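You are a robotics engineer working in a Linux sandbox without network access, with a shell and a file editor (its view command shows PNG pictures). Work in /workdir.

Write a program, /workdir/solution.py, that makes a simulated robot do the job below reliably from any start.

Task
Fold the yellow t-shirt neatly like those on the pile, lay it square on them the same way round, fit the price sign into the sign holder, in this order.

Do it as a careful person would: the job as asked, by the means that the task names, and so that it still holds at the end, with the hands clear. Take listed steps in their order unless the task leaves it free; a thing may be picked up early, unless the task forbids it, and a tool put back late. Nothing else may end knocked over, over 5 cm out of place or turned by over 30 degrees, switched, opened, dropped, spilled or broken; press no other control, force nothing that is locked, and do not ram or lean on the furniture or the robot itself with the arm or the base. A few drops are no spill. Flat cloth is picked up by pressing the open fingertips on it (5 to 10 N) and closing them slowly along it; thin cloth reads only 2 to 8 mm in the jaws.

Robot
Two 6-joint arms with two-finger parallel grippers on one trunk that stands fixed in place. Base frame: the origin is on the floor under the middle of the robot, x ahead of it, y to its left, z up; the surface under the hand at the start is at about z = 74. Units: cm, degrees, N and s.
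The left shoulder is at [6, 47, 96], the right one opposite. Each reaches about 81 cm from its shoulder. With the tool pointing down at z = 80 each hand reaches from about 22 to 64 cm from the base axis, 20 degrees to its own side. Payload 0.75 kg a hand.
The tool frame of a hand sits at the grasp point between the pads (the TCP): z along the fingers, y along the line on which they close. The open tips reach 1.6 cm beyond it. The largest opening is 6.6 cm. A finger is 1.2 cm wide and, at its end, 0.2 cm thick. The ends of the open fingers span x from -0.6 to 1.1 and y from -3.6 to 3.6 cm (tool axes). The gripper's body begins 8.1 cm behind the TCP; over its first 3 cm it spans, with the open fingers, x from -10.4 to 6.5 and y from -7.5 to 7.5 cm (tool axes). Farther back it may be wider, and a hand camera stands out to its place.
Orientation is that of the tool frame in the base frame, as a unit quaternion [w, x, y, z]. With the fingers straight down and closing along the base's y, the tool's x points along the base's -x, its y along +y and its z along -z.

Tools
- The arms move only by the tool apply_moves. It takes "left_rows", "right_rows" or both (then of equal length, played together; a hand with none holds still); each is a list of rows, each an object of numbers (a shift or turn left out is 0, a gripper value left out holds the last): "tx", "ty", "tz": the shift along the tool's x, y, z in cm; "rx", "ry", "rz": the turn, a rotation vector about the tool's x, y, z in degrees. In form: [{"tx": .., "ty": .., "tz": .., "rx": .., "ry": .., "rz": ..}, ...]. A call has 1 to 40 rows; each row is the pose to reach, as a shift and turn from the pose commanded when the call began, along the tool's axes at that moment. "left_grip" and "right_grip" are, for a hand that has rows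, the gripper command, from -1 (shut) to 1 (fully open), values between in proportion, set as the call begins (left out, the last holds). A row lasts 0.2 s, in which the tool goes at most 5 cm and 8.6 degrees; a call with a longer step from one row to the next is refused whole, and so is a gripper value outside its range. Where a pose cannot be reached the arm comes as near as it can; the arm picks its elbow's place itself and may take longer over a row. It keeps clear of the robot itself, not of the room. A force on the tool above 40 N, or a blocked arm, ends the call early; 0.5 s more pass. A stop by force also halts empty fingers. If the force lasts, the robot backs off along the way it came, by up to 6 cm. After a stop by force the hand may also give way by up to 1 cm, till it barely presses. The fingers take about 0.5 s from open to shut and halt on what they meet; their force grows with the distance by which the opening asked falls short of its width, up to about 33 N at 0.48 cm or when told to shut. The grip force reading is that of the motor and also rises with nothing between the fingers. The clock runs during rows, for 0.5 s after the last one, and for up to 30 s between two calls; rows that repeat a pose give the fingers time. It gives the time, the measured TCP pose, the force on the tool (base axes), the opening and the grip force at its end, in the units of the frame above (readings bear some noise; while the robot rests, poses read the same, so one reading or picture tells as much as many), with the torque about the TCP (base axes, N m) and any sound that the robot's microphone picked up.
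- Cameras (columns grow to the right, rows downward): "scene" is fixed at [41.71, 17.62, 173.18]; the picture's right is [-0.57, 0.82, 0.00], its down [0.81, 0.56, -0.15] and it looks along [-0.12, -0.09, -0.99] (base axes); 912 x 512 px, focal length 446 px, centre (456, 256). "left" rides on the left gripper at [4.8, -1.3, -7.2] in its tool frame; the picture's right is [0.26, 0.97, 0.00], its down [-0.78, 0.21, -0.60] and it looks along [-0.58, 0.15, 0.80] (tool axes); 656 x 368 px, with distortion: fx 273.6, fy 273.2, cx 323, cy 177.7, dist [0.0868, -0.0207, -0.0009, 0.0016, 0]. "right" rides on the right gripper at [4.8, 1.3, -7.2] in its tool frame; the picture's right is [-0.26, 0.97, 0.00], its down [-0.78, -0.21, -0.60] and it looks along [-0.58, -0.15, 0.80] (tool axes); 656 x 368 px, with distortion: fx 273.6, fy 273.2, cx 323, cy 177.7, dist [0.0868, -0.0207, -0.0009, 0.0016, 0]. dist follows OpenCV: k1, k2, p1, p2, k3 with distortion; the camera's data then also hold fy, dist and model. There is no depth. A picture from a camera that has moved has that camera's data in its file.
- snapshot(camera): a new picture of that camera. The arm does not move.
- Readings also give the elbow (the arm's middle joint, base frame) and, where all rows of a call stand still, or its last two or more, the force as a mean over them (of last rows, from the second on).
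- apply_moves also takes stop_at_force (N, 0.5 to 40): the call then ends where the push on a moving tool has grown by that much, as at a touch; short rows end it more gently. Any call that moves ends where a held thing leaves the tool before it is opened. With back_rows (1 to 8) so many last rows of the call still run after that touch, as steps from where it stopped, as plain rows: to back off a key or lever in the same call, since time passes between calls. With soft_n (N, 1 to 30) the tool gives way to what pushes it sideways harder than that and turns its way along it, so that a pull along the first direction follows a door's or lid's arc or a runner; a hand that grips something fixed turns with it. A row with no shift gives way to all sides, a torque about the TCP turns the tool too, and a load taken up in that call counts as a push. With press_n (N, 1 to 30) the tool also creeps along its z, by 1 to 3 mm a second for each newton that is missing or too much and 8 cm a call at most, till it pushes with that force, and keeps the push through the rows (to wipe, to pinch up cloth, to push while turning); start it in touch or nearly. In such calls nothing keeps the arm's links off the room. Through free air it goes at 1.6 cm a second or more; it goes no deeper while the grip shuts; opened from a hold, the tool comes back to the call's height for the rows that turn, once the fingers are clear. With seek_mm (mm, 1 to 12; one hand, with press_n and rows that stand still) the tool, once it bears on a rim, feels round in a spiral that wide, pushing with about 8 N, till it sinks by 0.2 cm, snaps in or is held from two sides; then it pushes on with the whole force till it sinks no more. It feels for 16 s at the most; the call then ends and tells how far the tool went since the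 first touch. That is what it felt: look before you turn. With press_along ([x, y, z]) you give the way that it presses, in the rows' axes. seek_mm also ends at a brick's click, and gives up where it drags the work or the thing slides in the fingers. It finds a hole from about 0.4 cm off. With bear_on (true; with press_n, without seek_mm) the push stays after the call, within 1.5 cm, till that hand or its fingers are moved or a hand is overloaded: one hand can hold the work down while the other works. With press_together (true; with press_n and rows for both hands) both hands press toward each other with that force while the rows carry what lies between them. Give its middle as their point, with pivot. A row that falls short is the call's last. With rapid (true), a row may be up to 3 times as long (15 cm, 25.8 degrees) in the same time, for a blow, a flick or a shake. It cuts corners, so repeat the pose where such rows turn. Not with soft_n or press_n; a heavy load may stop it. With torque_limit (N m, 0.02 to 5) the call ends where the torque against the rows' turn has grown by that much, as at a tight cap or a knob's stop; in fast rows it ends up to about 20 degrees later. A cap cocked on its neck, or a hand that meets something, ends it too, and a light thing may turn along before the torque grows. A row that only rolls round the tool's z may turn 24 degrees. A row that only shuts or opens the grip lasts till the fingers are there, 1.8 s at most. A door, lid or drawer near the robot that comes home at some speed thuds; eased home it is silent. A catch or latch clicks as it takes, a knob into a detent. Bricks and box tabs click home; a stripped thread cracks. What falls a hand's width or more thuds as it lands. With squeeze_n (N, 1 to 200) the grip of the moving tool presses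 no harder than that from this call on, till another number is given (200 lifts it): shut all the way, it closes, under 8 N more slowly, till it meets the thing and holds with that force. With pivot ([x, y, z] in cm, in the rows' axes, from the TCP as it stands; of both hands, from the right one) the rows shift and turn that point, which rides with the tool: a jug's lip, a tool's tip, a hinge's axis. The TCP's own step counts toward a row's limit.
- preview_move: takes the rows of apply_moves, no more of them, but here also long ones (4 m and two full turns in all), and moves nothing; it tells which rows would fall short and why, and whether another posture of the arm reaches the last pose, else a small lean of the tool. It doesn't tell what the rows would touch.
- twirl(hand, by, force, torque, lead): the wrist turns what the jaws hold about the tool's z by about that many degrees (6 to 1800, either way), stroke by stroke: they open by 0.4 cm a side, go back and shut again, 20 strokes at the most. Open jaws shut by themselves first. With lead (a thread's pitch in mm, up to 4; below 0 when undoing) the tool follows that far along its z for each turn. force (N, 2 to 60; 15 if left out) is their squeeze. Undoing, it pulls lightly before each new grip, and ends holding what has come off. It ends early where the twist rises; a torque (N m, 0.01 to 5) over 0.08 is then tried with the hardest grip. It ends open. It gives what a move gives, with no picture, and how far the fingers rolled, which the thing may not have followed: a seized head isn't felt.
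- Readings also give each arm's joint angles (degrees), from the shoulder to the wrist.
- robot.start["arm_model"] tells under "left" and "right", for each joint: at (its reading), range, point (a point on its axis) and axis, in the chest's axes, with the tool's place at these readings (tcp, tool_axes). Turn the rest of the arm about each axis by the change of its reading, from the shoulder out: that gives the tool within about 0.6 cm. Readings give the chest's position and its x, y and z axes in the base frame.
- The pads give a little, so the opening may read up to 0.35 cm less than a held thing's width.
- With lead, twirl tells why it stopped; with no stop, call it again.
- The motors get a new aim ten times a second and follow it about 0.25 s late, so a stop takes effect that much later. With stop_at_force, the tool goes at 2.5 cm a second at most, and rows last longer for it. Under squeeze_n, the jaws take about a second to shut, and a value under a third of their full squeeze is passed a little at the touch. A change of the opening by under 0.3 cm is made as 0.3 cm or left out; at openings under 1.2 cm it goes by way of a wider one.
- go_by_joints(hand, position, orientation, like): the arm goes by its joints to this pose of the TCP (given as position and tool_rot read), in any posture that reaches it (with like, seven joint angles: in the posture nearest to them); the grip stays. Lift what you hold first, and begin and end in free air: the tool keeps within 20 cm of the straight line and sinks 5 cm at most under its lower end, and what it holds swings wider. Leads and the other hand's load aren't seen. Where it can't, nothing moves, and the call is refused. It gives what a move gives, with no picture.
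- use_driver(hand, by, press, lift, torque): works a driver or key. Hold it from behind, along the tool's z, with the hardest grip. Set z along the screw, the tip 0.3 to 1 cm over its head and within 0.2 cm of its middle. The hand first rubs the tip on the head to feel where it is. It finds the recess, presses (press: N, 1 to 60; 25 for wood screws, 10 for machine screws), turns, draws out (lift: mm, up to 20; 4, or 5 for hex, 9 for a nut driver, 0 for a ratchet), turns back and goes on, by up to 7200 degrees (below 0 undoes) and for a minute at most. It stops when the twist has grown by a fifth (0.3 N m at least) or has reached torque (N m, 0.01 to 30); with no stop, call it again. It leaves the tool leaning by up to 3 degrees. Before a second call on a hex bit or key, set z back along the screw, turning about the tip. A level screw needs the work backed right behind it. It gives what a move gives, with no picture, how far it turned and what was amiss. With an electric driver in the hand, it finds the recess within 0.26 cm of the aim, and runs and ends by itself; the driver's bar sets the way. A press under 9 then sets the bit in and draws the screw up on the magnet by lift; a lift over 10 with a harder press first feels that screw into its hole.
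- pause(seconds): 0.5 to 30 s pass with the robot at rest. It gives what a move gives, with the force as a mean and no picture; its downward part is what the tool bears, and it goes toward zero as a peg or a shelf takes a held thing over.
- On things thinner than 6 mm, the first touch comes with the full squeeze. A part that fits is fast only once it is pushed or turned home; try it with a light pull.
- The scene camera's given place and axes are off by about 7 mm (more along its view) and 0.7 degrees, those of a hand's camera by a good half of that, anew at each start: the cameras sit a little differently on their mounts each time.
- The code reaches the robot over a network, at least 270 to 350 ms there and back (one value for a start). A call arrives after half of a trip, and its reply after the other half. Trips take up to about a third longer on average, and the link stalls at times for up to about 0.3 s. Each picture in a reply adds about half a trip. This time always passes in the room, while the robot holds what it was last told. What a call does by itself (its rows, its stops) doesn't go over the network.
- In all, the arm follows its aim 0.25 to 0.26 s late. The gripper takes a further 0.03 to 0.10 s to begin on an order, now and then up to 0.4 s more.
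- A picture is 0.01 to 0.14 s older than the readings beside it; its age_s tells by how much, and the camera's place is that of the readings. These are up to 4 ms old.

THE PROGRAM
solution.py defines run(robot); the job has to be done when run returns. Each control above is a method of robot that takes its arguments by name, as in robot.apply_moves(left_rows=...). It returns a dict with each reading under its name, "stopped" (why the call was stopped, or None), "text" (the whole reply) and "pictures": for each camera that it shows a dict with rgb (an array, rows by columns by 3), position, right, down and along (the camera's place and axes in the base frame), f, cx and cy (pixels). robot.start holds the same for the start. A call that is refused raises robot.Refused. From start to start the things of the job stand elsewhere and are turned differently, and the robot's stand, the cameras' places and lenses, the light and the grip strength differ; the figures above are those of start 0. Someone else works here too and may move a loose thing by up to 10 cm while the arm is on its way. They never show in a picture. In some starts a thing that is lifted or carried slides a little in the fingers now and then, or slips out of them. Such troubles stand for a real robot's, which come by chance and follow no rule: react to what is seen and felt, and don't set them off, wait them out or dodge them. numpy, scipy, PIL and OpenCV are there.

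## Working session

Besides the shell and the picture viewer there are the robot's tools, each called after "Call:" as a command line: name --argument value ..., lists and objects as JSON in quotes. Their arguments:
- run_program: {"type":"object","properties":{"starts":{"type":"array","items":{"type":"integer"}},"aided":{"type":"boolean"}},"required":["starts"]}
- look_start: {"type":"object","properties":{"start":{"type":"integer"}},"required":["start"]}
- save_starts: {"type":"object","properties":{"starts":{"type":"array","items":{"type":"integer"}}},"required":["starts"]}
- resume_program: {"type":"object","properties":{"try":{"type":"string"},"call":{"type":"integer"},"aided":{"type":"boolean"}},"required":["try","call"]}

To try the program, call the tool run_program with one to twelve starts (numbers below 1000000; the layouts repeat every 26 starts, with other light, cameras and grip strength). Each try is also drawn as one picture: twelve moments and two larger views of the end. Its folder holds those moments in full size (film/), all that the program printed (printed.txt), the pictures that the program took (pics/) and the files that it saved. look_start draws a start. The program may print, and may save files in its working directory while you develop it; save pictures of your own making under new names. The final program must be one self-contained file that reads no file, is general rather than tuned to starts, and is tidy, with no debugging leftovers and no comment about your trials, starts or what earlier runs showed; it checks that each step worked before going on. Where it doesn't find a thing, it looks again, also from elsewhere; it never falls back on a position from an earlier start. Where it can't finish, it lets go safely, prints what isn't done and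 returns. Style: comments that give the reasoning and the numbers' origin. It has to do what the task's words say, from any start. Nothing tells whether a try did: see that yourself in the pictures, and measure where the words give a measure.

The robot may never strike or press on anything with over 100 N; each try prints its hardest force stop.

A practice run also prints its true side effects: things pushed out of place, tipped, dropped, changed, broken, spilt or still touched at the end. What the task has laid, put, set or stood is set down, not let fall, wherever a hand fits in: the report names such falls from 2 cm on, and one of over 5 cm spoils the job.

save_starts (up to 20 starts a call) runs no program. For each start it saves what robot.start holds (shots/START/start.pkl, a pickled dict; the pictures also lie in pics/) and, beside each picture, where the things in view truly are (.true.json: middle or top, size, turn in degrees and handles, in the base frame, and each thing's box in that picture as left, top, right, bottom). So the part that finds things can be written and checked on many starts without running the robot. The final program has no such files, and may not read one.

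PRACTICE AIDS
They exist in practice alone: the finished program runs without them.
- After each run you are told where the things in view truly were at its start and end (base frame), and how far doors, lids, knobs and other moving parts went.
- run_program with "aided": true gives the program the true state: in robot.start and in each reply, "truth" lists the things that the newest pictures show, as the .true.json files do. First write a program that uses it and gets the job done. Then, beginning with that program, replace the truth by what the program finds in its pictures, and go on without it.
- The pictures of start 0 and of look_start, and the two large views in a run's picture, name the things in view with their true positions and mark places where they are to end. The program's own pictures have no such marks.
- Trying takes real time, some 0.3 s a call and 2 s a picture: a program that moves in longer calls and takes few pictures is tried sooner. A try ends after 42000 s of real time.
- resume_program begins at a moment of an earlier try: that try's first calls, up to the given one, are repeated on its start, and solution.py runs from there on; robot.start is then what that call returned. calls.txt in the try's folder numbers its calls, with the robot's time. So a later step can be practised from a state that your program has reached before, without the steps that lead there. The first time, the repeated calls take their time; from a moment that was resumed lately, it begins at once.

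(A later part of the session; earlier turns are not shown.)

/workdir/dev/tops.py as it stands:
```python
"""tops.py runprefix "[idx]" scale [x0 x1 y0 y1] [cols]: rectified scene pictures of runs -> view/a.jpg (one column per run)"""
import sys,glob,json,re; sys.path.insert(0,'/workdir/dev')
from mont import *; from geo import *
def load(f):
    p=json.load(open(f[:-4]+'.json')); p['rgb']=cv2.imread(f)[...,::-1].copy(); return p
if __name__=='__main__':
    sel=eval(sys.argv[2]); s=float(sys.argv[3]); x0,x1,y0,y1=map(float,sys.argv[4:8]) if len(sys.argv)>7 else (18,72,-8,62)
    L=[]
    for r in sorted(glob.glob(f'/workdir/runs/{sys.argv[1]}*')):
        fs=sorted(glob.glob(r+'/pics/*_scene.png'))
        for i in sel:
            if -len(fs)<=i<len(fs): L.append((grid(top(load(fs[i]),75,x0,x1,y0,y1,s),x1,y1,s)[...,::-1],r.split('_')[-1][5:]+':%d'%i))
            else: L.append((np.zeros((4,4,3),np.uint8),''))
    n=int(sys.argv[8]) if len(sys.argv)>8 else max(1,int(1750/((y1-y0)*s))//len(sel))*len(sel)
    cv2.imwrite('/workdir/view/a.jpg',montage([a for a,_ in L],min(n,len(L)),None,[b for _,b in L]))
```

```bash
cd /workdir && cat src/p4.py src/dev.py dev/e24.py
```

```text
# ---------------------------------------------------------------- planning

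RUN_UP = 2.8                    # a push starts this far from the pile, clear of the shirt's edge


def offsets(heading, aheads, lefts):
    """Offsets in a thing's frame as an array that can be added to many origins at once."""
    points = [way(heading) * ahead + way(heading + 90) * left for ahead in aheads for left in lefts]
    return np.reshape(points, (len(points), -1, 3))


def rotated(points, headings):
    return way(headings) * points[..., :1] + way(headings + 90) * points[..., 1:2]


def follow(pile, contacts, shifts, inertia):
    """The pile's origins and headings at five stages, as a point of it is moved by each shift.

    Moved off its middle it swings round; inertia (cm2) tells how little, as measured.
    """
    headings, stages = np.full(len(shifts), pile.heading), []
    for share in np.linspace(0.2, 1, 5):
        levers = rotated(contacts, headings)
        headings = headings + np.degrees(np.cross(levers, shifts / 5)[:, 2] / (inertia + np.sum(levers ** 2, 1)))
        stages.append((pile.to_base(contacts) + shifts * share - rotated(contacts, headings), headings))
    return stages


class Stroke(NamedTuple):
    """A straight move of one hand that takes the pile along, to that place."""
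    hand: str
    start: np.ndarray
    shift: np.ndarray
    heading: float
    pile: Place


class Room:
    """The table and what stands on it: tells where the shirt can be laid and pinched."""
    GRID = np.stack(np.meshgrid(np.arange(20.0, 72), np.arange(-25.0, 52), 0.0, indexing="ij"), -1).reshape(-1, 3)

    def __init__(self, view, holder, sign, pile):
        self.holder, (self.sign, self.sign_stands), self.pile = holder, sign, pile
        table = table_top(view)
        self.edge = Chart.POINTS[table][:, 0].min()
        self.unseen = ~view.sees(Chart.POINTS + UP * TABLE)
        self.off_table = ~table & ~self.unseen
        cloth = ndimage.binary_dilation(ndimage.binary_fill_holes(Chart.of(view, "cloth", TABLE) > 0.5), iterations=8)
        clutter = table & ~cloth & (Chart.of(view, "table", TABLE) < 0.3) & (self.to_pile(Chart.POINTS) > 2)
        clutter &= (self.to_holder(Chart.POINTS) > 3) & (self.to_sign(Chart.POINTS) > 4)
        clutter = ndimage.binary_opening(clutter, iterations=5)
        self.gaps = ndimage.distance_transform_edt(~clutter) * Chart.STEP if clutter.any() else np.full(table.shape, 99.0)

    def with_things(self, **places):
        room = copy.copy(self)
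        vars(room).update(places)
        return room

    def to_pile(self, points):
        return self.pile.outside(points, PILE_LONG, PILE_WIDE)

    def to_holder(self, points):
        return self.holder.outside(points, HOLDER_LONG, HOLDER_WIDE)

    def to_sign(self, points):
        return np.linalg.norm((points - self.sign.origin)[..., :2], axis=-1) - SIGN_WIDE / 2

    def to_clutter(self, points):
        return Chart.read(self.gaps, points)

    def height(self, points, margin=0.0):
        """The top of whatever is at these points, or within the margin of them."""
        return np.select([self.to_clutter(points) <= margin, self.to_sign(points) < margin,
                          self.to_pile(points) < margin, self.to_holder(points) < margin],
                         [TABLE + 10, TABLE + SIGN_HIGH, PILE_TOP, HOLDER_TOP], TABLE)

    def pinch_room(self, hand, points):
        """The room to spare (cm) for a pinch at these points; below 0 there is none."""
        surface = np.where(self.to_pile(points) < 0, PILE_TOP, TABLE)
        out = distance(hand, points)
        back = (SHOULDER[hand] - points) * vec(1, 1, 0) / out[..., None]
        best = -9.0
        for tilt in (0, 20, 30, 40, 47):
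            sin, cos = np.sin(np.radians(tilt)), np.cos(np.radians(tilt))
            z = surface + TIP * cos + 0.5 * sin
            spare = reach(z, tilt) + TIP * sin - out - 1.3
            for behind in (8.1, 11.1):            # the gripper's body, 6.5 cm deep, must clear things
                under = points + back * ((behind + TIP) * sin + 6.5 * cos)
                spare = np.where(z + behind * cos - 6.5 * sin < self.height(under, 2.5) + 1, -9, spare)
            best = np.maximum(best, spare)
        return np.minimum.reduce([best, np.abs(self.to_pile(points)) - 3.5, self.to_holder(points) - 4.5,
                                  self.to_sign(points) - 8, self.to_clutter(points) - 6,
                                  points[..., 0] - self.edge - 3, out - 24])

    def heap_place(self):
        """Where the heap's right sleeve should be pinched, with the heap to the left of it."""
        body = self.GRID + offsets(0, (-7, 7), (7, 14, 21))
        spare = np.minimum.reduce([self.pinch_room("right", self.GRID), self.pinch_room("left", self.GRID + way(80) * 21),
                                   self.to_pile(self.GRID) - 3.5, self.to_pile(body).min(0),
                                   self.to_holder(body).min(0), body[..., 0].min(0) - self.edge])
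        cost = np.linalg.norm(self.GRID - vec(self.edge + 12, 14, 0), axis=1) - 5 * np.minimum(spare, 3)
        return self.GRID[(cost + 30 * Chart.read(self.unseen, body).mean(0)).argmin()]

    def flat_place(self):
        """The cost of the best place for the spread shirt, and that place: the middle of its hem."""
        right_room = np.minimum(self.pinch_room("right", self.GRID), self.to_pile(self.GRID) - 3.5)
        seams, right_room, options = self.GRID[right_room > -2], right_room[right_room > -2], []
        for heading in range(-75, 21, 5):
            u, v = way(heading), way(heading + 90)
            hem = seams + v * SEAM - u * HALF
            hands = hem + u * SPREAD_FROM[0] + v * SPREAD_FROM[1]
            body = hem + offsets(heading, (0, 7, 14, 22), (-16, -8, 0, 8, 16))
            overhang = self.edge - body[..., 0].min(0)
            spare = np.minimum.reduce([
                right_room, self.pinch_room("left", seams + 2 * SEAM * v), self.to_pile(body).min(0) - 1,
                self.to_holder(body).min(0) - 1, 8 - overhang, hem[:, 0] - self.edge - 3, body[..., 0].min(0) - 22,
                self.to_clutter(hem + offsets(heading, (0, 16, 32), (-20, 0, 20))).min(0) - 2,
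                self.to_sign(hands + offsets(heading, (22, 31), (-SLEEVE, -10, 0))).min(0) - 7,
                reach(108) - 1 - distance("right", hands - 3 * u - SLEEVE * v),
                reach(82) - distance("left", hands + 30 * u + SLEEVE * v)])
            cost = (-3 * np.minimum(spare, 2.5) - 10 * np.minimum(spare, 0) + 0.5 * np.maximum(overhang, 0)
                    + 6 * Chart.read(self.unseen, body).mean(0) + abs(heading) / 30)
            options.append((cost.min(), heading, Place(hem[cost.argmin()], heading)))
        return min(options)[::2]

    def doubled_cost(self):
        """How near the doubled shirt comes to other things as it is laid on the pile."""
        swept = Place(self.pile(*DOUBLED), self.pile.heading).to_base(combinations((-2, 8, 16, 24), range(-24, 25, 4), [0]))
        return 3 * max(3 - self.to_sign(swept).min(), 0) + max(1 - self.to_clutter(swept).min(), 0)

    @staticmethod
    def lay_cost(origins, headings):
        """How ill the hands would reach a pile at these places, to lay the shirt on it."""
        def spare(hand, ahead, left, longest):
            return longest - distance(hand, origins + rotated(vec(DOUBLED[0] + ahead, left), headings))

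        spares = [spare("left", TRAIL, DOUBLED[1] + SEAM, reach(101)), spare("right", TRAIL, DOUBLED[1] - SEAM, reach(104))]
        for hand, along in (("right", FAR_PINCH), ("left", NEAR_PINCH)):
            spares += [spare(hand, along, -8, reach(83, 55)), spare(hand, along, 11, reach(96.5)), spare(hand, along, -5, reach(116))]
        # An arm that comes along the crease is in the other hand's way.
        crossing = bearing("right", origins + rotated(vec(6, -CREASE), headings)) - headings
        least = np.minimum.reduce(spares)
        return np.maximum(1.5 - least, 0) + 6 * np.maximum(-least, 0) + np.maximum(22 - crossing, 0) ** 2 / 20

    def keeps_clear(self, stages):
        """Whether the pile passes these stages without meeting anything or leaving the table."""
        def gaps(origins, headings):
            rim = origins + np.vstack([offsets(headings, np.linspace(-11.4, 11.4, 9), (-9.4, 9.4)),
                                       offsets(headings, (-11.4, 11.4), np.linspace(-7, 7, 7))])
            return np.minimum.reduce([self.to_holder(rim), self.to_sign(rim) - 2, self.to_clutter(rim) - 1]).min(0)

        least = min(0.6, gaps(self.pile.origin, self.pile.heading)[0])
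        origins, headings = stages[-1]
        on_table = ~Chart.read(self.off_table, origins + offsets(headings, (-8, 8), (-6, 6))).any(0)
        return on_table & np.all([gaps(*stage) >= least for stage in stages], 0)

    def push_home(self, home):
        """The push on a side of the pile that brings it nearest to its home, or None.

        The fingers slide along a side with little friction, so pushes are square to it and short.
        """
        normals, asides, lengths = combinations((0, -90, 90), np.arange(-7, 7.1, 1), range(2, 8)).T
        inward, levers = self.pile.heading + normals, way(normals + 90) * asides[:, None]
        starts = self.pile.to_base(levers - way(normals) * vec(PILE_LONG, PILE_WIDE, 0) / 2)
        shifts = way(inward) * lengths[:, None]
        stages = follow(self.pile, levers, shifts, 75)
        origins, headings = stages[-1]
        misses = np.hypot(np.linalg.norm(origins - home.origin, axis=1), wrap(headings - home.heading) / 6)
        free, options = self.keeps_clear(stages), []
        for hand in HANDS:
            # The gripper's body clears the packet if it points at the side to within 35 degrees.
            tool = inward + np.clip(wrap(bearing(hand, starts) - inward), -35, 35)
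            behind = starts - RUN_UP * way(inward) - way(tool) * vec(0, 2, 5, 9)[:, None, None]
            good = free & (distance(hand, starts + shifts - 15 * way(tool)) < 57.5) & (np.abs(wrap(tool - bearing(hand, starts))) < 45)
            good &= (self.to_holder(behind[:2]).min(0) > 1.8) & (self.to_sign(behind).min(0) > 5) & (self.to_clutter(behind).min(0) > 6)
            cost = np.where(good, misses + np.abs(asides) / 10, np.inf)
            k = cost.argmin()
            options.append((cost[k], Stroke(hand, starts[k], shifts[k], tool[k], Place(origins[k], headings[k]))))
        cost, stroke = min(options, key=lambda option: option[0])
        return stroke if cost < np.hypot(*home.gap(self.pile) / vec(1, 6)) - 0.3 else None

    def return_cost(self, home):
        """Grows with the number of pushes that take the pile home from here."""
        room = self
        for count in range(5):
            if home.near(room.pile, *MAY_STAY):
                return 1.2 * count
            stroke = room.push_home(home)
            if stroke is None:
                break
            room = room.with_things(pile=stroke.pile)
        return 8 if home.near(room.pile, 4.2, 25) else 30

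    def cost(self, home):
        """How hard the job is with the pile where it stands."""
        return self.lay_cost(self.pile.origin, self.pile.heading) + self.flat_place()[0] + self.doubled_cost() + self.return_cost(home)

    def plan(self, home, drags=2):
        """The cost of the best plan with up to so many drags of the pile, and its first drag or None."""
        table = combinations(range(-6, 7, 3), (-5, -2.5, 0, 2.5, 5), [0], np.arange(-18, 5, 1.5), np.arange(-21, 19, 1.5), [0])
        contacts, shifts = table[:, :3], table[:, 3:]
        stages, starts = follow(self.pile, contacts, shifts, 144), self.pile.to_base(contacts)
        origins, headings = stages[-1]
        outs = np.array([np.maximum(distance(hand, starts), distance(hand, starts + shifts)) for hand in HANDS])
        away = np.maximum(np.linalg.norm(origins - home.origin, axis=1) / MAY_STAY[0], np.abs(wrap(headings - home.heading)) / MAY_STAY[1])
        effort = (2 + 0.2 * np.linalg.norm(shifts, axis=1) + 0.15 * np.linalg.norm(contacts, axis=1) + 1.5 * (away > 0.85)
                  + 2 * np.maximum(outs.min(0) - 72, 0) + 99 * ~self.keeps_clear(stages))
        costs, strokes = effort + self.lay_cost(origins, headings), []
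        for _ in range(6):
            k = costs.argmin()
            hand = HANDS[outs[:, k].argmin()]
            strokes.append((effort[k], Stroke(hand, starts[k], shifts[k], bearing(hand, starts[k]), Place(origins[k], headings[k]))))
            costs[np.linalg.norm(origins - origins[k], axis=1) < 3] = np.inf
        plans = [(self.cost(home), None)] + [(cost + self.with_things(pile=stroke.pile).cost(home), stroke) for cost, stroke in strokes]
        if drags > 1 and min(plan[0] for plan in plans) > 12:
            plans += [(cost + self.with_things(pile=stroke.pile).plan(home, 1)[0], stroke) for cost, stroke in strokes]
        return min(plans, key=lambda plan: plan[0])

    def ease(self, pose):
        """The room to spare (cm; 10 degrees count as 1) for the right hand in a pose near the table."""
        point, turn = pose
        spare, bend = posture("right", point, turn)
        body = point + turn.apply(combinations((-10.4, -2, 6.5), (-7.5, 0, 7.5), [-8.1]))
        tops = np.where(self.to_pile(body) < 1, STACK_TOP, self.with_things(sign=self.pile).height(body, 1))
        twist = wrap(heading_of(turn.apply([0, 1, 0])) - 90 - bearing("right", point))
        return min(spare - 0.5, (bend - 20) / 10, (114 - bend) / 10, (160 - abs(twist)) / 10,
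                   distance("right", point - HAND * turn.apply(UP)) - 22, (body[:, 2] - tops).min() - 0.5)

    def sign_aside(self):
        """A place for the sign that is out of the way: at the table's edge, to the holder's right."""
        return Place(vec(self.edge + 4.5, self.holder.origin[1] - 12, 0), self.holder.heading)

import time, pickle, sys
_F=open('log.txt','w'); _T0=time.time(); _N=[0]
def log(*a): print(*[np.round(x,2) if isinstance(x,(np.ndarray,float)) else x for x in a],file=_F,flush=True)
Place.__repr__=lambda s:'(%.1f %.1f h%.1f)'%(s.origin[0],s.origin[1],s.heading)
def _note(s,hands):
    L=s.reply; f=sys._getframe(1)
    while isinstance(f.f_locals.get('self'),Arms) and f.f_code.co_name not in('park',): f=f.f_back
    extra=[l[:150] for l in L['text'].split('\n') if l and not l.startswith(('clock','left_','right_','chest','stops so far')) and 'joints allow' not in l]
    log(f"[{_N[0]} {f.f_code.co_name} t={L['clock']} w={time.time()-_T0:.0f}]",' | '.join(f"{h[0]} {np.round(L[h+'_position'],1)} e{np.round(s.lag(h),1)} F{np.round(L[h+'_ft_force']).astype(int)} o{L[h+'_opening']} g{L[h+'_grip_force']} q{np.round(L[h+'_joint angles'][3:]).astype(int)}" for h in hands),extra or '')
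Arms.note=_note
def balls(q): return np.array([(0,0,.8,q[0]),(0,0,-2,q[1]),(0,0,-5,q[2])]+[(0,y,-q[3],q[4]) for y in np.linspace(-q[5],q[5],5)]+[(-q[6],y,-q[7],q[8]) for y in(-1,1)]+[(-5,0,-11,q[9]),(q[10],0,-q[11],q[12])]+[(0,0,-z,q[13]) for z in(13,16,19,22)])
BS=[balls([.8,1.5,2.2,9.5,2,5.5,8.2,8.5,2.5,2,4.5,9,2,3.]),balls([0.8,1.2,2.1,8.4,1.5,5.1,8.4,11.,1.2,1.9,4.2,9.,1.7,4.9])]
def gap(a,b):
    return min((np.linalg.norm((a[0]+a[1].apply(B[:,:3]))[:,None]-(b[0]+b[1].apply(B[:,:3])),axis=-1)-B[:,3][:,None]-B[:,3]).min() for B in BS)
_play=Arms.play
def play(self,rows,*a,**k):
    for h,p in rows.items():
        m=min(posture(h,*q)[0] for q in p)
        if m<0: log('   REACH',_N[0]+1,h,round(m,1))
    n=len(next(iter(rows.values()))); g=[gap(*[rows[h][i] if h in rows else self.aimed[h] for h in HANDS]) for i in range(0,n,2)]
    if min(g)<1: log('   GAP',_N[0]+1,round(min(g),1),int(np.argmin(g))*2,n)
    return _play(self,rows,*a,**k)
Arms.play=play
TRUTH={}
class Spy:
    def __init__(s,r): s.r=r; s.start=r.start; s.Refused=r.Refused; s.keep(r.start); s.saved=[]; s.last=r.start
    def keep(s,res):
        T={}
        for t in res.get('truth') or []: T.setdefault(t['name'],[]).append(t)
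        TRUTH.update(T); return T
    def __getattr__(s,k):
        def f(**a):
            res=getattr(s.r,k)(**a); _N[0]+=1
            if 'left_position' in res: s.last=res
            if k=='snapshot':
                T=s.keep(res); s.saved.append({'n':_N[0],'camera':a['camera'],'truth':T,**{q:v for q,v in s.last.items() if q not in('pictures','truth','text')}}); pickle.dump(s.saved,open('snaps.pkl','wb'))
                log('  snap',_N[0],a['camera'],*([('own',t['own_corners'],t['neck'],t['top_z']) for t in T.get('yellow t-shirt',[])] if a['camera']=='scene' else [(t['centre'],t['yaw'],t['tilt']) for t in T.get('price sign',[])]),*[(t['centre'][:2],t['yaw']+90) for t in T.get('folded yellow t-shirt',[])])
            return res
        return f
def run(robot):
    try: main(Spy(robot))
    except Exception as e:
        import traceback; log(traceback.format_exc()); print('EXC',repr(e)[:200])
def cheat(self,spots,cloth):
    t=TRUTH.get('yellow t-shirt')
    if t:
        o=np.array(t[0]['own_corners'])*vec(1,1,0); log('TIPS %.1f %.1f'%(np.linalg.norm(spots['right']-o[2]),np.linalg.norm(spots['left']-o[3])))
    return spots
Job.cheat=cheat
def rel(P):
    t=TRUTH.get('yellow t-shirt')
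    if not t: return
    t=t[0]; c=P.to_own(np.array(t['corners']))[:,:2]; c=c[np.argsort(np.arctan2(c[:,1],c[:,0]))]
    log('   REL',P.to_own(np.array(t['own_corners']+[t['neck']]))[:,:2].ravel().round(1).tolist(),c.ravel().round(1).tolist(),t['top_z'])
def state(j,tag,P=None):
    v=next(j.views()); log('STATE',tag,TRUTH.get('yellow t-shirt',[0])[0])
    if P: rel(P)
    return v

def knock(j,k):
    a,s=j.arms,j.room.sign; d=s.left*k
    p=[radial('right',at(s.origin+d*t,z)) for t,z in((-2.5,88),(-2.5,80.3),(2.3,80.3),(2.3,88))]
    a.go('right',p[0],jaws=0); a.settle('right',p[1],tries=1,step=2); l=a.lag('right'); a.go('right',(p[2][0]-l,p[2][1]),step=.7); a.go('right',p[3]); j.find_sign_again()
def main(robot):
    j=Job(robot); j.arms.park(); j.calibrate(); j.survey(); room=j.room
    cost,stroke=room.plan(j.home)
    if room.with_things(sign=room.sign_aside()).plan(j.home)[0]<cost-4:
        j.stand_sign(room.sign_aside(),j.pick_sign()[1:]); cost,stroke=room.plan(j.home)
    if stroke: j.place_heap(stroke.pile)
    j.bring_pile()
    try:
        hem=j.spread(); fold=j.double(hem); j.lay(fold)
        v=state(j,'laid',room.pile)
    except Trouble as e:
        log('TROUBLE',e); print(e); j.arms.set_jaws(dict.fromkeys(HANDS,4)); j.arms.park()
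    try: j.return_pile(); state(j,'home',room.pile)
    except Trouble as e:
        log('TROUBLE',e); print(e)
    j.find_sign_again()
    k=int(abs(j.home.heading)*100)%3-1
    if k: knock(j,k)
    j.fit_sign(); state(j,'end')
```

```bash
cd /workdir && cat src/p5.py
```

```text
# ---------------------------------------------------------------- the job

SIDES = {"left": 1, "right": -1}
HELD = 0.08                     # cloth in the jaws reads 0.2 cm or more, empty jaws 0.03 at most


class Grip(NamedTuple):
    """A pinch of cloth: where, the hand's heading, the jaws' opening, the way to more cloth,
    the least tilt of the hand, and what the jaws read at least when they have all the sheets."""
    spot: np.ndarray
    heading: float
    jaws: float
    inward: np.ndarray
    tilt: float = 0.0
    thick: float = HELD


class Job:
    def __init__(self, robot):
        self.robot, self.arms = robot, Arms(robot)
        self.camera_error = ()
        self.room = self.home = self.last_view = None
        self.heap_moved = False

    # ------------------------------------------------------------ looking

    def picture(self, camera):
        return self.robot.snapshot(camera=camera)["pictures"][camera]

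    def scene(self):
        return View(self.picture("scene"), *self.camera_error)

    def hand_view(self, hand):
        picture = self.picture(hand)
        (read, read_turn), (true, true_turn) = self.arms.reading(hand), self.arms.pose(hand)
        turn, lens = true_turn * read_turn.inv(), np.array(picture["position"]) - read
        return View(picture, true + turn.apply(lens) - read - lens, turn)

    def views(self, *spots):
        """The scene with the hands out of it; then, if more is asked for, each spot from a hand."""
        self.arms.park()
        self.last_view = self.scene()
        yield self.last_view
        for spot in spots:
            hand = min(HANDS, key=lambda hand: distance(hand, spot))
            # The camera sees past the fingers best some 20 cm ahead of a hand held this high.
            out = way(bearing(hand, spot)) * max(distance(hand, spot) - 20, 24)
            self.arms.go(hand, radial(hand, at(SHOULDER[hand] + out, 112), 10), jaws=6.6, hold=2)
            view = self.hand_view(hand)
            self.arms.park()
            yield view

    def search(self, finder, *spots):
        return next((found for found in map(finder, self.views(*spots)) if found is not None), None)

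    def find(self, what, finder, *spots):
        found = self.search(finder, *spots)
        if found is None:
            raise Trouble(f"the {what} is not to be seen")
        return found

    def disturbed(self):
        """Whether there now is cloth where the last look showed bare table: someone has moved it."""
        bare = ndimage.binary_erosion(Chart.of(self.last_view, "table", TABLE) > 0.5, iterations=3)
        view = self.scene()
        # The darkest sides of the arms may take on any hue.
        area = np.sum(bare & (Chart.of(view, "cloth", TABLE) > 0.5) & (Chart.of(view, "light", TABLE) > -0.5)) * Chart.STEP ** 2
        log('DISTURBED', area)  #DEV
        return area > 12

    def calibrate(self):
        """Show the shut fingertips to the scene camera, to make arms and camera agree."""
        arms, picture = self.arms, self.picture("scene")
        empty, sightings = View(picture), []
        # Wrists bent down and up by turns, which tells the forearm's error from the waist's.
        for count, (z, dx, dy, least) in enumerate([(104, 8, 10, 30), (104, -4, 10, 30), (94, -4, 10, 85), (94, 8, 10, 85),
                                                    (98, 2, 14, 85), (108, 2, 7, 60)]):
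            if count >= 4 and all(sum(seen[0] == hand for seen in sightings) >= 3 for hand in HANDS):
                break
            axis = empty.axes[2]
            middle = np.clip(empty.position + axis * (z - empty.position[2]) / axis[2], (36, -6, z), (46, 12, z))
            poses = {}
            for hand, side in SIDES.items():
                point = middle + vec(dx, dy * side, 0)
                # Seen from less than 60 degrees off its length, the gripper hides its fingertips.
                tilts = [tilt for tilt in range(least, 90, 5)
                         if aim(bearing(hand, point), tilt).apply(UP) @ unit(point - empty.position) < 0.5]
                poses[hand] = leaned(hand, point, aim(bearing(hand, point), min(tilts, default=90)))
            arms.move({hand: [pose] for hand, pose in poses.items()}, dict.fromkeys(HANDS, 0), hold=2)
            view = self.scene()
            for hand in HANDS:
                point, turn = arms.reading(hand)
                tip = point + TIP * turn.apply(UP)
                offset = fingertip_offset(view, empty, tip, turn.apply(UP))
                if offset is not None:
                    sightings.append((hand, (point, turn), view.project(tip + offset)))
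        self.camera_error, errors = fit_errors(picture, sightings)
        log('CAL', len(sightings), self.camera_error[0], self.camera_error[1].as_rotvec(degrees=True), *errors.values())  #DEV
        for hand in HANDS:
            arms.set_errors(hand, errors[hand])

    def survey(self):
        """Find the holder, the sign and the pile, and map the table."""
        ahead = [vec(x, y, 0) for x in (40, 60) for y in (-15, 15)]
        holder = self.find("sign holder", find_holder, *ahead)
        sign = self.find("sign", lambda view: find_sign(view, holder), holder(-10), holder(-10, -12), holder(10))
        self.home = self.find("pile", find_pile, *ahead[::-1])
        self.room = Room(self.last_view, holder, sign, self.home)
        log('SURVEY', holder, sign, self.home, 'edge', self.room.edge)  #DEV

    def check_things(self):
        """Note where pile and sign are in the last view, in case someone has moved them."""
        room, view = self.room, self.last_view
        sign, pile = find_sign(view, room.holder), find_pile(view, room.pile)
        if sign:
            room.sign, room.sign_stands = sign
        if pile and not pile.near(room.pile, 1.5, 8):
            log('PILE MOVED', room.pile, pile)  #DEV
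            self.home = Place(self.home.origin + pile.origin - room.pile.origin,
                              self.home.heading + pile.heading - room.pile.heading)
            room.pile = pile

    def hover(self, points):
        """Bring the hands over these points. False if things were moved since the last look."""
        self.arms.move({hand: [radial(hand, at(point, 93))] for hand, point in points.items()})
        return not self.disturbed()

    def look_again(self):
        next(self.views())
        self.check_things()

    # ------------------------------------------------------------ the pile

    def drag(self, hand, start, shift, turn, jaws):
        """Press the open fingertips on something and draw it along by friction, turning it."""
        arms, heading = self.arms, bearing(hand, start + shift / 2)
        steps = [(start + shift * share, heading + turn * (share - 0.5)) for share in np.linspace(0, 1, 7)]
        tilt = next((tilt for tilt in range(10, 47, 3) if all(posture(hand, *touching(*step, tilt))[0] > 1 for step in steps)), 47)
        poses = [touching(*step, tilt) for step in steps]
        arms.touch_down({hand: poses[0]}, {hand: jaws})
        arms.play({hand: [arms.aimed[hand]] * 6}, **arms.pressing(hand, 8))
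        off = arms.aimed[hand][0] - poses[0][0]
        arms.go(hand, *[(point + off, rotation) for point, rotation in poses[1:]], step=1, hold=1, **arms.pressing(hand, 8))
        arms.lift([hand], 8)

    def bring_pile(self):
        """Draw the pile to where both hands reach it."""
        room = self.room
        for _ in range(5):
            cost, stroke = room.plan(self.home)
            log('PLAN', cost, stroke)  #DEV
            if stroke is None:
                return
            if self.hover({stroke.hand: stroke.start}):
                self.drag(stroke.hand, at(stroke.start, PILE_TOP), stroke.shift, stroke.pile.heading - room.pile.heading, 6.6)
                room.pile = self.find("pile", lambda view: find_pile(view, stroke.pile), stroke.pile.origin)
                log('PILE want', stroke.pile, 'got', room.pile, room.lay_cost(room.pile.origin, room.pile.heading))  #DEV
                if room.lay_cost(room.pile.origin, room.pile.heading) < 2.5 and room.return_cost(self.home) < 10:
                    return
            else:
                self.look_again()
        raise Trouble("the pile does not come within reach")

    def return_pile(self):
        """Push the pile home by its lowest shirt; pressing on top would only shift the new one."""
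        arms, room = self.arms, self.room
        if self.home.near(room.pile, *MAY_STAY):
            return
        rim = room.pile.to_base(Likeness.POINTS)
        stack = self.find("pile", lambda view: Likeness(view, room.pile) if view.sees(rim).mean() > 0.55 else None, room.pile.origin)
        for _ in range(8):
            stroke = None if self.home.near(room.pile, *MAY_STAY) else room.push_home(self.home)
            if stroke is None:
                break
            log('PUSH', stroke)  #DEV
            hand, along = stroke.hand, unit(stroke.shift)
            length = np.linalg.norm(stroke.shift) + 0.5      # the soft arm ends about that short
            points = [at(stroke.start + along * s, TABLE + 1.3) for s in (*np.linspace(-RUN_UP, length, 5), length - 2.5)]
            poses = [touching(point, *level(hand, point, stroke.heading, 25)) for point in points]
            if self.hover({hand: points[0]}):
                arms.go(hand, leaned(hand, poses[0][0] + UP * 9, poses[0][1]), jaws=0)
                arms.go(hand, (poses[0][0] + UP * 7 - at(arms.lag(hand), 0), poses[0][1]))
                arms.go(hand, (arms.aimed[hand][0] - UP * 7, poses[0][1]), step=2)
                lag = arms.lag(hand)
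                arms.go(hand, *[(point - lag, turn) for point, turn in poses], step=1)
                arms.lift([hand], 10)
            room.pile = self.find("pile", lambda view: stack.find(view, stroke.pile), stroke.pile.origin)
            log('PILE want', stroke.pile, 'got', room.pile, 'home', self.home)  #DEV
        if not self.home.near(room.pile, 4.5, 28):
            raise Trouble("the pile cannot be pushed home")

    # ------------------------------------------------------------ the shirt

    def find_shirt(self):
        """The points that the loose shirt covers, from a view that shows all of it."""
        def whole(view):
            cloth = loose_cloth(view, self.room.pile)
            return cloth if cloth is not None and whole_in_view(view, cloth) else None

        self.look_again()
        part = loose_cloth(self.last_view, self.room.pile)
        if part is not None and whole_in_view(self.last_view, part):
            return part
        spots = [] if part is None else [part.mean(0)]
        return self.find("shirt", whole, *spots, vec(52, 35, 0), vec(42, 22, 0), vec(60, 20, 0))

    def slide_heap(self, middle, spots, goal):
        """Slide the heap by its top till the right sleeve's spot is at the goal, the other left of it."""
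        arms = self.arms
        turn = Rot.from_euler("z", wrap(80 - heading_of(spots["left"] - spots["right"])), degrees=True)
        point, lean = radial("left", at(middle, TABLE + 2.6))
        arms.go("left", (point + UP * 6, lean), (point, lean), jaws=6.6, step=3)
        arms.set_jaws({"left": 0})
        end = leaned("left", at(goal + turn.apply(middle - spots["right"]), TABLE + 3.5), turn * aim(bearing("left", point)))
        for _ in range(3):                        # the loose folds give, which the robot reports as a loss
            if arms.go("left", end, step=3):
                break
        arms.set_jaws({"left": 4.3})
        arms.lift(["left"], 14)

    def tow(self, spot, goal):
        """Draw a sleeve's end over the table with the left hand."""
        self.pinch({"left": Grip(spot, bearing("left", spot), 4, -way(bearing("left", spot)))})
        turn = self.arms.aimed["left"][1]
        self.carry({"left": [leaned("left", at(point, TABLE + 3.5), turn) for point in (spot, goal)]}, step=2)
        self.release(["left"], 3)

    def place_heap(self, pile):
        """Get the heap clear of a pile at that place, and both sleeves' ends within reach. Gives these."""
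        for count in range(5):
            cloth = self.find_shirt()
            # As first found, the right cuff stands open, and its top seems to stick out farthest.
            room, (right, left) = self.room.with_things(pile=pile), sleeve_ends(cloth, 0 if self.heap_moved else -25)
            spots = {"right": right + 1.5 * unit(left - right), "left": left + 2.2 * unit(right - left)}
            spare, goal = min(room.pinch_room(hand, spot) for hand, spot in spots.items()), room.heap_place()
            miss = np.linalg.norm(spots["right"] - goal)
            log('HEAP', len(cloth) / 16, cloth.mean(0), *spots.values(), spare, room.to_pile(cloth).min(), goal)  #DEV
            spots = self.cheat(spots, cloth)  #DEV
            if (spare > -0.7 * count and room.to_pile(cloth).min() > -count) or miss < 2:
                return spots
            if self.heap_moved and room.pinch_room("left", spots["right"]) > -2 and miss < 16:
                if self.hover({"left": spots["right"]}):
                    self.tow(spots["right"], goal)
            elif self.hover({"left": cloth.mean(0)}):
                self.slide_heap(cloth.mean(0), spots, goal)
                self.heap_moved = True
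        raise Trouble("the shirt's sleeves do not come within reach")

    def pinch(self, grips, force=6):
        """Press the open fingertips on the cloth and shut them along it, hand after hand.
        Gives the headings that the hands came to have."""
        arms, headings = self.arms, {}
        for attempt in range(3):
            poses = {}
            for hand, grip in grips.items():
                spot = at(grip.spot, self.room.height(grip.spot) + 0.3)
                headings[hand], tilt = level(hand, spot, grip.heading, grip.tilt)
                poses[hand] = touching(spot, headings[hand], tilt)
            arms.touch_down(poses, {hand: grip.jaws for hand, grip in grips.items()})
            for hand in grips:
                arms.play({hand: [arms.aimed[hand]] * 5}, **arms.pressing(hand, force))
                arms.set_jaws({hand: 1.3}, **arms.pressing(hand, force))
                # Only a plain call shuts the jaws with their full force.
                point, turn = arms.aimed[hand]
                arms.play({hand: [(point - 0.3 * UP, turn)]}, {hand: 0.35})
                arms.set_jaws({hand: 0})
            # After a miss the fingers try again farther in.
            grips = {hand: grip._replace(spot=grip.spot + 1.2 * grip.inward)
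                     for hand, grip in grips.items() if arms.opening(hand) < (HELD if attempt else grip.thick)}
            if not grips:
                return headings
            arms.set_jaws({hand: grip.jaws for hand, grip in grips.items()})
        raise Trouble("the fingers get no hold of the cloth")

    def check_hold(self, hands=HANDS):
        if any(self.arms.opening(hand) < HELD for hand in hands):
            raise Trouble("the shirt slipped from the fingers")

    def carry(self, routes, **options):
        """Move the hands with the cloth in them."""
        self.arms.move(routes, **options)
        self.check_hold(routes)
        # The soft arms trail by up to 5 cm.
        if any(np.linalg.norm(self.arms.pose(hand)[0] - poses[-1][0]) > 7 for hand, poses in routes.items()):
            raise Trouble("the arms do not get through with the shirt")

    def lead(self, stages, pose):
        """Carry cloth through stages, each a point for each hand's fingertips. What a hand misses
        at one stage is made up for at the next, so that both keep level with each other."""
        arms, extra = self.arms, dict.fromkeys(HANDS, 0)
        for stage in stages:
            self.carry({hand: [pose(hand, point + extra[hand])] for hand, point in stage.items()}, step=2.5)
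            extra = {hand: np.clip(extra[hand] + point - arms.tip(hand), -3.5, 3.5) for hand, point in stage.items()}
            log('   miss', *[arms.tip(hand) - point for hand, point in stage.items()])  #DEV

    def release(self, hands, jaws):
        self.arms.set_jaws(dict.fromkeys(hands, jaws))
        self.arms.lift(hands, 9, step=3)

    def spread(self):
        """Hang the shirt by its sleeves' ends, shake it out and lay it down face up."""
        arms, room = self.arms, self.room
        for _ in range(4):
            spots = self.place_heap(room.pile)
            if self.hover(spots):
                break
        across = unit(spots["left"] - spots["right"])
        self.pinch({hand: Grip(spots[hand], heading_of(across), 4, -side * across) for hand, side in SIDES.items()})
        # The heap's bulk lies on the shoulders, and would wrap round them if they were lifted
        # straight up. Drawn ahead, low and taut, they come out from under it. The right hand has
        # to clear the pile.
        line = Place(spots["left"], -12)
        span = np.linalg.norm(spots["left"] - spots["right"])
        self.carry({"left": [carrying("left", line(ahead, 0, z), 15) for ahead, z in ((1, 79), (8, 82), (18, 88), (18, 96))],
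                    "right": [carrying("right", line(ahead, -width, z), 15)
                              for ahead, width, z in ((1, span, 87), (8, span / 2 + 18, 89), (18, 42, 91), (18, 43, 96))]}, step=3)
        self.scene()  #DEV
        _, hem = room.flat_place()
        log('FLAT PLAN', hem)  #DEV
        middle = Place(hem(*SPREAD_FROM), hem.heading)

        def routes(*path):
            points = {hand: [middle(ahead, SLEEVE * side, z) for ahead, z in path] for hand, side in SIDES.items()}
            return {hand: [carrying(hand, at(point, max(point[2], room.height(point, 3) + 4)), 15) for point in points[hand]]
                    for hand in HANDS}

        self.carry(routes((12, 117)))
        arms.play(routes(*[(ahead, 117) for ahead in (16, 18, 14, 9, 6, 10, 15, 18, 14, 10, 7, 5, 4, 3)]), rapid=True)
        self.carry(routes((0, 115)), hold=5)
        # The hem, 33 cm under the hands, lands first; then they go ahead as fast as they sink.
        self.carry(routes((-3, 109), (-1.5, 106.5), (5, 102.5), (26, 83), (29, 80)), step=3)
        self.release(HANDS, 4)
        return Place(hem(HALF), hem.heading)

    def double(self, line):
        """Lift the shirt by its side seams, at that line across it, and lay it down doubled."""
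        arms, room = self.arms, self.room
        for _ in range(5):
            line = self.search(lambda view: find_flat(view, line), line(-10))
            if line is None:
                raise Trouble("the shirt does not lie spread out")
            self.check_things()
            spots = {hand: line(0, SEAM * side) for hand, side in SIDES.items()}
            beyond = distance("right", spots["right"]) - 70
            if beyond > 2:
                shift = -line.left * (beyond + 1)
                if self.hover({"left": spots["right"]}):
                    self.tow(spots["right"], spots["right"] + shift)
                    line = Place(line.origin + shift, line.heading)
            elif self.hover(spots):
                break
        headings = self.pinch({hand: Grip(spots[hand], line.heading + 90, 3.5, -side * line.left) for hand, side in SIDES.items()})
        fold = Place(room.pile(*DOUBLED), room.pile.heading)
        log('DOUBLED PLAN', fold)  #DEV

        def pose(hand, point, place=fold):
            # The hands turn with the shirt, lest they curl its sides.
            return carrying(hand, point, 35, headings[hand] + place.heading - line.heading - bearing(hand, point))

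        def stages(place, *path):
            # The left side comes down beside the pile.
            return [{hand: place(along, SEAM * side, PILE_TOP + z - 2.5 * (hand == "left")) for hand, side in SIDES.items()}
                    for along, z in path]

        # Both halves must hang free, although a rising arm trails by 5 cm.
        self.carry({hand: [pose(hand, stage[hand], line) for stage in stages(line, (3, 11), (6, 34))] for hand in HANDS}, step=3.5)
        self.carry({hand: [pose(hand, point)] for hand, point in stages(fold, (TRAIL, 32))[0].items()}, step=3.5, hold=3)
        # The last stretch is level, and the open fingers stroke the fold flat as they leave it.
        self.lead(stages(fold, (TRAIL, 26), (TRAIL, 20), (TRAIL - 6, 16), (12, 9.5), (5.5, 4), (3, 2.3), (0.8, 1.8)), pose)
        self.scene()  #DEV
        arms.set_jaws(dict.fromkeys(HANDS, 2.5))
        arms.move({hand: [(point - 3.5 * fold.ahead + UP, turn)] for hand, (point, turn) in arms.aimed.items()}, step=1.5)
        arms.lift(HANDS, 9, step=3)
        return fold

    def lay(self, fold):
        """Hang the doubled shirt from its right crease and lay it on the pile in a Z."""
        pile = self.room.pile
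        for _ in range(4):
            fold = self.search(lambda view: find_doubled(view, fold), fold(11))
            if fold is None:
                raise Trouble("the shirt does not lie neatly doubled")
            # The left hand's fingers would slide off the pile's end.
            near = max(NEAR_PINCH, -9.2 - pile.to_own(fold.origin)[0])
            spots = {"right": fold(FAR_PINCH, -CREASE), "left": fold(near, -CREASE)}
            if self.hover(spots):
                break
        # The jaws close across the crease, which forms it. Fingers that both rest on the top sheets
        # leave the hem behind; so the right hand is turned till one rests beyond the shoulder.
        headings = self.pinch({"right": Grip(spots["right"], fold.heading + 38, 6, -fold.ahead, 35, 0.37),
                               "left": Grip(spots["left"], fold.heading - 15, 4, fold.ahead, 45)})
        along = {hand: fold.to_own(self.arms.tip(hand))[0] for hand in HANDS}
        log('HELD AT', *[fold.to_own(self.arms.tip(hand)) for hand in HANDS])  #DEV

        def pose(hand, point):
            # A hand that twisted would pleat the cloth.
            return carrying(hand, point, 35 if hand == "right" else 50, headings[hand] - bearing(hand, point))

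        def stages(*path):
            # The fold's end hangs lower than the collar's, which the left hand makes up for.
            return [{hand: pile(along[hand] - 10.9, left, PILE_TOP + z + (hand == "left") * min(z / 6, 2.7)) for hand in HANDS}
                    for left, z in path]

        self.carry({hand: [pose(hand, at(self.arms.pose(hand)[0], PILE_TOP + 13))] for hand in HANDS}, step=2.5, hold=1)
        self.carry({hand: [pose(hand, stage[hand]) for stage in stages((-1, 25), (-5.5, 41))] for hand in HANDS}, step=3.5, hold=2)
        # The left sleeve and flap go down leftward, the front back over them, the right flap under it.
        self.lead(stages((-5.5, 38), (-5.5, 34), (-2, 29.5), (2.3, 25), (7, 20.5), (10.8, 15.7), (10.8, 15.7),
                         (3, 11), (-5, 5), (-7.4, 2.8), (-7.4, 2.8)), pose)
        self.release(HANDS, 2.5)
```

```bash
cd /workdir && cat src/p6.py; cat dev/tag.py
```

```text
    # ------------------------------------------------------------ the sign

    def sign_grip(self, place):
        """The tool's turn for a sign at that place: in its plane, tipped just enough for the holder."""
        holder = self.room.holder
        tilt = next((tilt for tilt in range(0, 45, 5) if posture("right", holder(0, 0, 85), aim(holder.heading, tilt))[0] > 1), 45)
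        return aim(place.heading, tilt)

    def close_view(self, place):
        """The right hand's view of a place, from where its open fingers frame it."""
        turn = self.sign_grip(place)
        point, turn = leaned("right", at(place.origin, 84.5) + 2 * unit(at(turn.apply([1, 0, 0]), 0)), turn, 0.5)
        if np.linalg.norm(self.arms.pose("right")[0] - point) > 25:
            self.arms.go("right", leaned("right", at(point, 95), turn))
        self.arms.go("right", leaned("right", point + UP * 3, turn), jaws=6.6)
        self.arms.settle("right", (point, turn), tries=1, step=2, hold=1)
        return self.hand_view("right")

    def straddle(self, place, top):
        """Bring the open fingers down on both sides of an upright sign, 2.2 cm below its top."""
        arms, turn = self.arms, self.sign_grip(place)
        arms.settle("right", (place(0, 0, top + 2.5), turn), tries=1, step=2, jaws=4.5)
        arms.go("right", (arms.aimed["right"][0] - UP * 3.1, turn), step=1.5)
        for _ in range(2):
            arms.go("right", (arms.aimed["right"][0] + 0.8 * (place(0, 0, top - 0.6) - arms.pose("right")[0]), turn), hold=1)

    def holds_sign(self, width=SIGN_THICK):
        return abs(self.arms.opening("right") - width) < 0.45

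    def find_sign_again(self):
        room = self.room
        room.sign, room.sign_stands = self.find("sign", lambda view: find_sign(view, room.holder),
                                                room.sign.origin, room.holder(-10), room.holder(10))
        log('SIGN', room.sign, room.sign_stands)  #DEV

    def pick_sign(self):
        """Take the sign by its top. Gives its place, and its foot and turn in the tool's frame."""
        arms, room = self.arms, self.room
        for _ in range(7):
            view = self.close_view(room.sign)
            sign = fit_closely(view, SIGN_LOOK if room.sign_stands else FALLEN_SIGN_LOOK, room.sign)
            if sign and room.sign_stands:
                self.straddle(sign, TABLE + SIGN_HIGH)
                arms.set_jaws({"right": 0})
                if self.holds_sign():
                    point, turn = arms.pose("right")
                    upright = aim(heading_of(turn.apply([0, 1, 0])) - 90)
                    foot = sign(0, 0, TABLE) - point
                    foot -= upright.apply([0, 1, 0]) * (foot @ upright.apply([0, 1, 0]))     # the jaws centre it
                    # Just clear of the holder, so that it can't fall far.
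                    arms.go("right", (arms.aimed["right"][0] + UP * 4.5, turn), step=2.5)
                    if self.holds_sign():
                        return sign, turn.inv().apply(foot), turn.inv() * upright
                self.release(["right"], 6.6)
            elif sign:
                self.stand_sign_up(top_edge(view, sign))
            self.find_sign_again()
        raise Trouble("the sign cannot be picked up")

    def stand_sign_up(self, lying):
        """Take the fallen sign across its width, and stand it aside with the hand tipped the other
        way. Where the arm has no room for that, the sign is only laid there."""
        arms, room = self.arms, self.room
        goal, options = room.sign_aside(), []
        for tilt, roll in combinations(range(-30, 51, 5), (0, 180)):
            point, turn = touching(lying(1, 0, TABLE + 0.1), lying.heading + 180, tilt)
            pick = (point + UP * max(TABLE + 0.1 - point[2] + TIP * np.cos(np.radians(tilt)), 0), turn * Rot.from_euler("z", roll, degrees=True))
            foot, ease = lying(-SIGN_HIGH / 2, 0, TABLE + SIGN_THICK / 2) - pick[0], room.ease(pick)
            for upright, yaw in combinations((0, 1), range(0, 360, 20)) if ease > 0 else ():
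                change = Rot.from_euler("z", yaw, degrees=True) * Rot.from_rotvec(-90 * upright * lying.left, degrees=True)
                put = (goal(0, 0, TABLE + SIGN_THICK / 2 * (1 - upright)) - change.apply(foot), change * pick[1])
                spare = min(ease, room.ease(put))
                options.append((min(spare, 1.5) + 3 * (upright and spare > 0) - change.magnitude() / 5, len(options), pick, put))
        if not options:
            raise Trouble("the fallen sign lies out of reach")
        score, _, pick, put = max(options)
        log('STAND UP', score, pick[0], pick[1].apply(UP), put[0], put[1].apply(UP))  #DEV
        arms.touch_down({"right": pick}, {"right": 6.6})
        arms.set_jaws({"right": 0})
        if self.holds_sign(SIGN_WIDE):
            arms.go("right", *[leaned("right", at(point, 84), turn, 0.5) for point, turn in (pick, put)], step=3)
            self.set_down(put)
            room.sign = goal
        else:
            self.release(["right"], 6.6)

    def set_down(self, pose):
        """Lower the sign till it rests on the table, with the hand in this pose, and let go."""
        arms = self.arms
        arms.settle("right", (pose[0] + UP * 0.8, pose[1]), tries=1, step=1.5)
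        arms.play({"right": [arms.aimed["right"]] * 5}, **arms.pressing("right", 3))
        self.release(["right"], 6.6)

    @staticmethod
    def sign_pose(place, z, grip, lean=Rot.identity()):
        """The tool's pose that puts the held sign's foot at that place and height."""
        foot, upright = grip
        turn = lean * aim(place.heading) * upright.inv()
        return at(place.origin, z) - turn.apply(foot), turn

    def stand_sign(self, place, grip):
        """Stand the held sign on the table, and see that it stays."""
        self.arms.go("right", self.sign_pose(place, HOLDER_TOP + 2, grip), step=3)
        if self.holds_sign():
            self.set_down(self.sign_pose(place, TABLE, grip))
        self.room.sign = place
        self.find_sign_again()

    def insert_sign(self, slot, grip):
        """Lead the sign into the slot by one corner, which finds it from half a slot's width off.
        True if it has sunk to the slot's floor."""
        arms = self.arms

        def pose(ahead, left, z, lean):
            lean = Rot.from_rotvec(-lean * (10 * slot.left + 7 * slot.ahead), degrees=True)
            return self.sign_pose(Place(slot(ahead, left), slot.heading), z, grip, lean)

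        arms.settle("right", pose(0.5, -0.6, HOLDER_TOP + 1.3, 1), tries=2, step=3)
        if not self.holds_sign():
            return False
        arms.play({"right": [arms.aimed["right"]] * 8}, **arms.pressing("right", 4))
        for ahead, left, lean in ((0.5, 0.7, 1), (-0.3, 0.4, 1), (0, 0, 0)):
            point, turn = pose(ahead, left, 0, lean)
            arms.go("right", (at(point, arms.aimed["right"][0][2]), turn), step=0.2, hold=4, **arms.pressing("right", 4))
        arms.play({"right": [arms.aimed["right"]] * 5}, **arms.pressing("right", 8))
        point, turn = arms.pose("right")
        log('FOOT', point + turn.apply(grip[0]))  #DEV
        seated = self.holds_sign() and (point + turn.apply(grip[0]))[2] < (SLOT_FLOOR + HOLDER_TOP) / 2
        # The soft arm has been bent against the slot's side, and would spring back on letting go.
        arms.play({"right": [arms.aimed["right"]] * 8}, soft_n=1)
        return seated

    def sign_is_upright(self, slot):
        """Look at the sign in its holder, and right it if it leans in the slot's play.
        False if it isn't there."""
        for _ in range(3):
            view = self.close_view(slot)
            slot, top = fit_closely(view, HOLDER_LOOK, slot) or slot, fit_closely(view, SEATED_SIGN_LOOK, slot)
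            log('SEATED', top and slot.to_own(top.origin))  #DEV
            if top is None:
                return False
            if abs(slot.to_own(top.origin)[1]) < 0.48:
                return True
            self.straddle(slot, SLOT_FLOOR + SIGN_HIGH)
            self.arms.set_jaws({"right": SIGN_THICK + 0.2})
            self.release(["right"], 6.6)
        raise Trouble("the sign leans in its holder")

    def fit_sign(self):
        arms, room = self.arms, self.room
        # After a miss the aim is varied by what the look at the holder may be off.
        for ahead, left in ((0, 0), (0, 0), (0.5, 0.3), (-0.5, -0.3), (0.5, -0.4), (-0.5, 0.4)):
            slot = fit_closely(self.close_view(room.holder), HOLDER_LOOK, room.holder) or room.holder
            sign, *grip = self.pick_sign()
            if self.insert_sign(Place(slot(ahead, left), slot.heading), grip):
                self.release(["right"], 6.6)
                if self.sign_is_upright(slot):
                    return
                self.find_sign_again()
            else:
                arms.lift(["right"], 4, step=2)
                self.stand_sign(sign, grip)
        raise Trouble("the sign does not go into the slot")
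"""tag.py run "starts" "PATTERN@k;PATTERN@k+d" scale x0 x1 y0 y1 [cols] [z]: scene picture last taken before the k-th line matching PATTERN (d pictures later)"""
import sys,glob,re; sys.path.insert(0,'/workdir/dev')
from tops import *
run=sys.argv[1]; s=float(sys.argv[4]); x0,x1,y0,y1=map(float,sys.argv[5:9]); L=[]; specs=sys.argv[3].split(';'); z=float(sys.argv[10]) if len(sys.argv)>10 else 75
for n in sys.argv[2].split():
    d=f'/workdir/runs/{run}_start{n}'; fs=sorted(glob.glob(d+'/pics/*_scene.png')); lines=open(d+'/log.txt').read().split('\n')
    cnt=np.cumsum([bool(re.match(r'  snap \d+ scene',l)) for l in lines]); off=len(fs)-1-cnt[-1]
    for sp in specs:
        pat,k=sp.split('@'); k,_,dd=k.partition(':'); hits=[i for i,l in enumerate(lines) if re.search(pat,l)] if pat else [len(lines)-1]
        try: i=cnt[hits[int(k)]]+off+int(dd or 0); L.append((grid(top(load(fs[i]),z,x0,x1,y0,y1,s),x1,y1,s)[...,::-1],n+':'+fs[i][-13:-10]))
        except IndexError: L.append((np.zeros((4,4,3),np.uint8),''))
cv2.imwrite('/workdir/view/a.jpg',montage([a for a,_ in L],int(sys.argv[9]) if len(sys.argv)>9 else len(specs),None,[b for _,b in L]))
```

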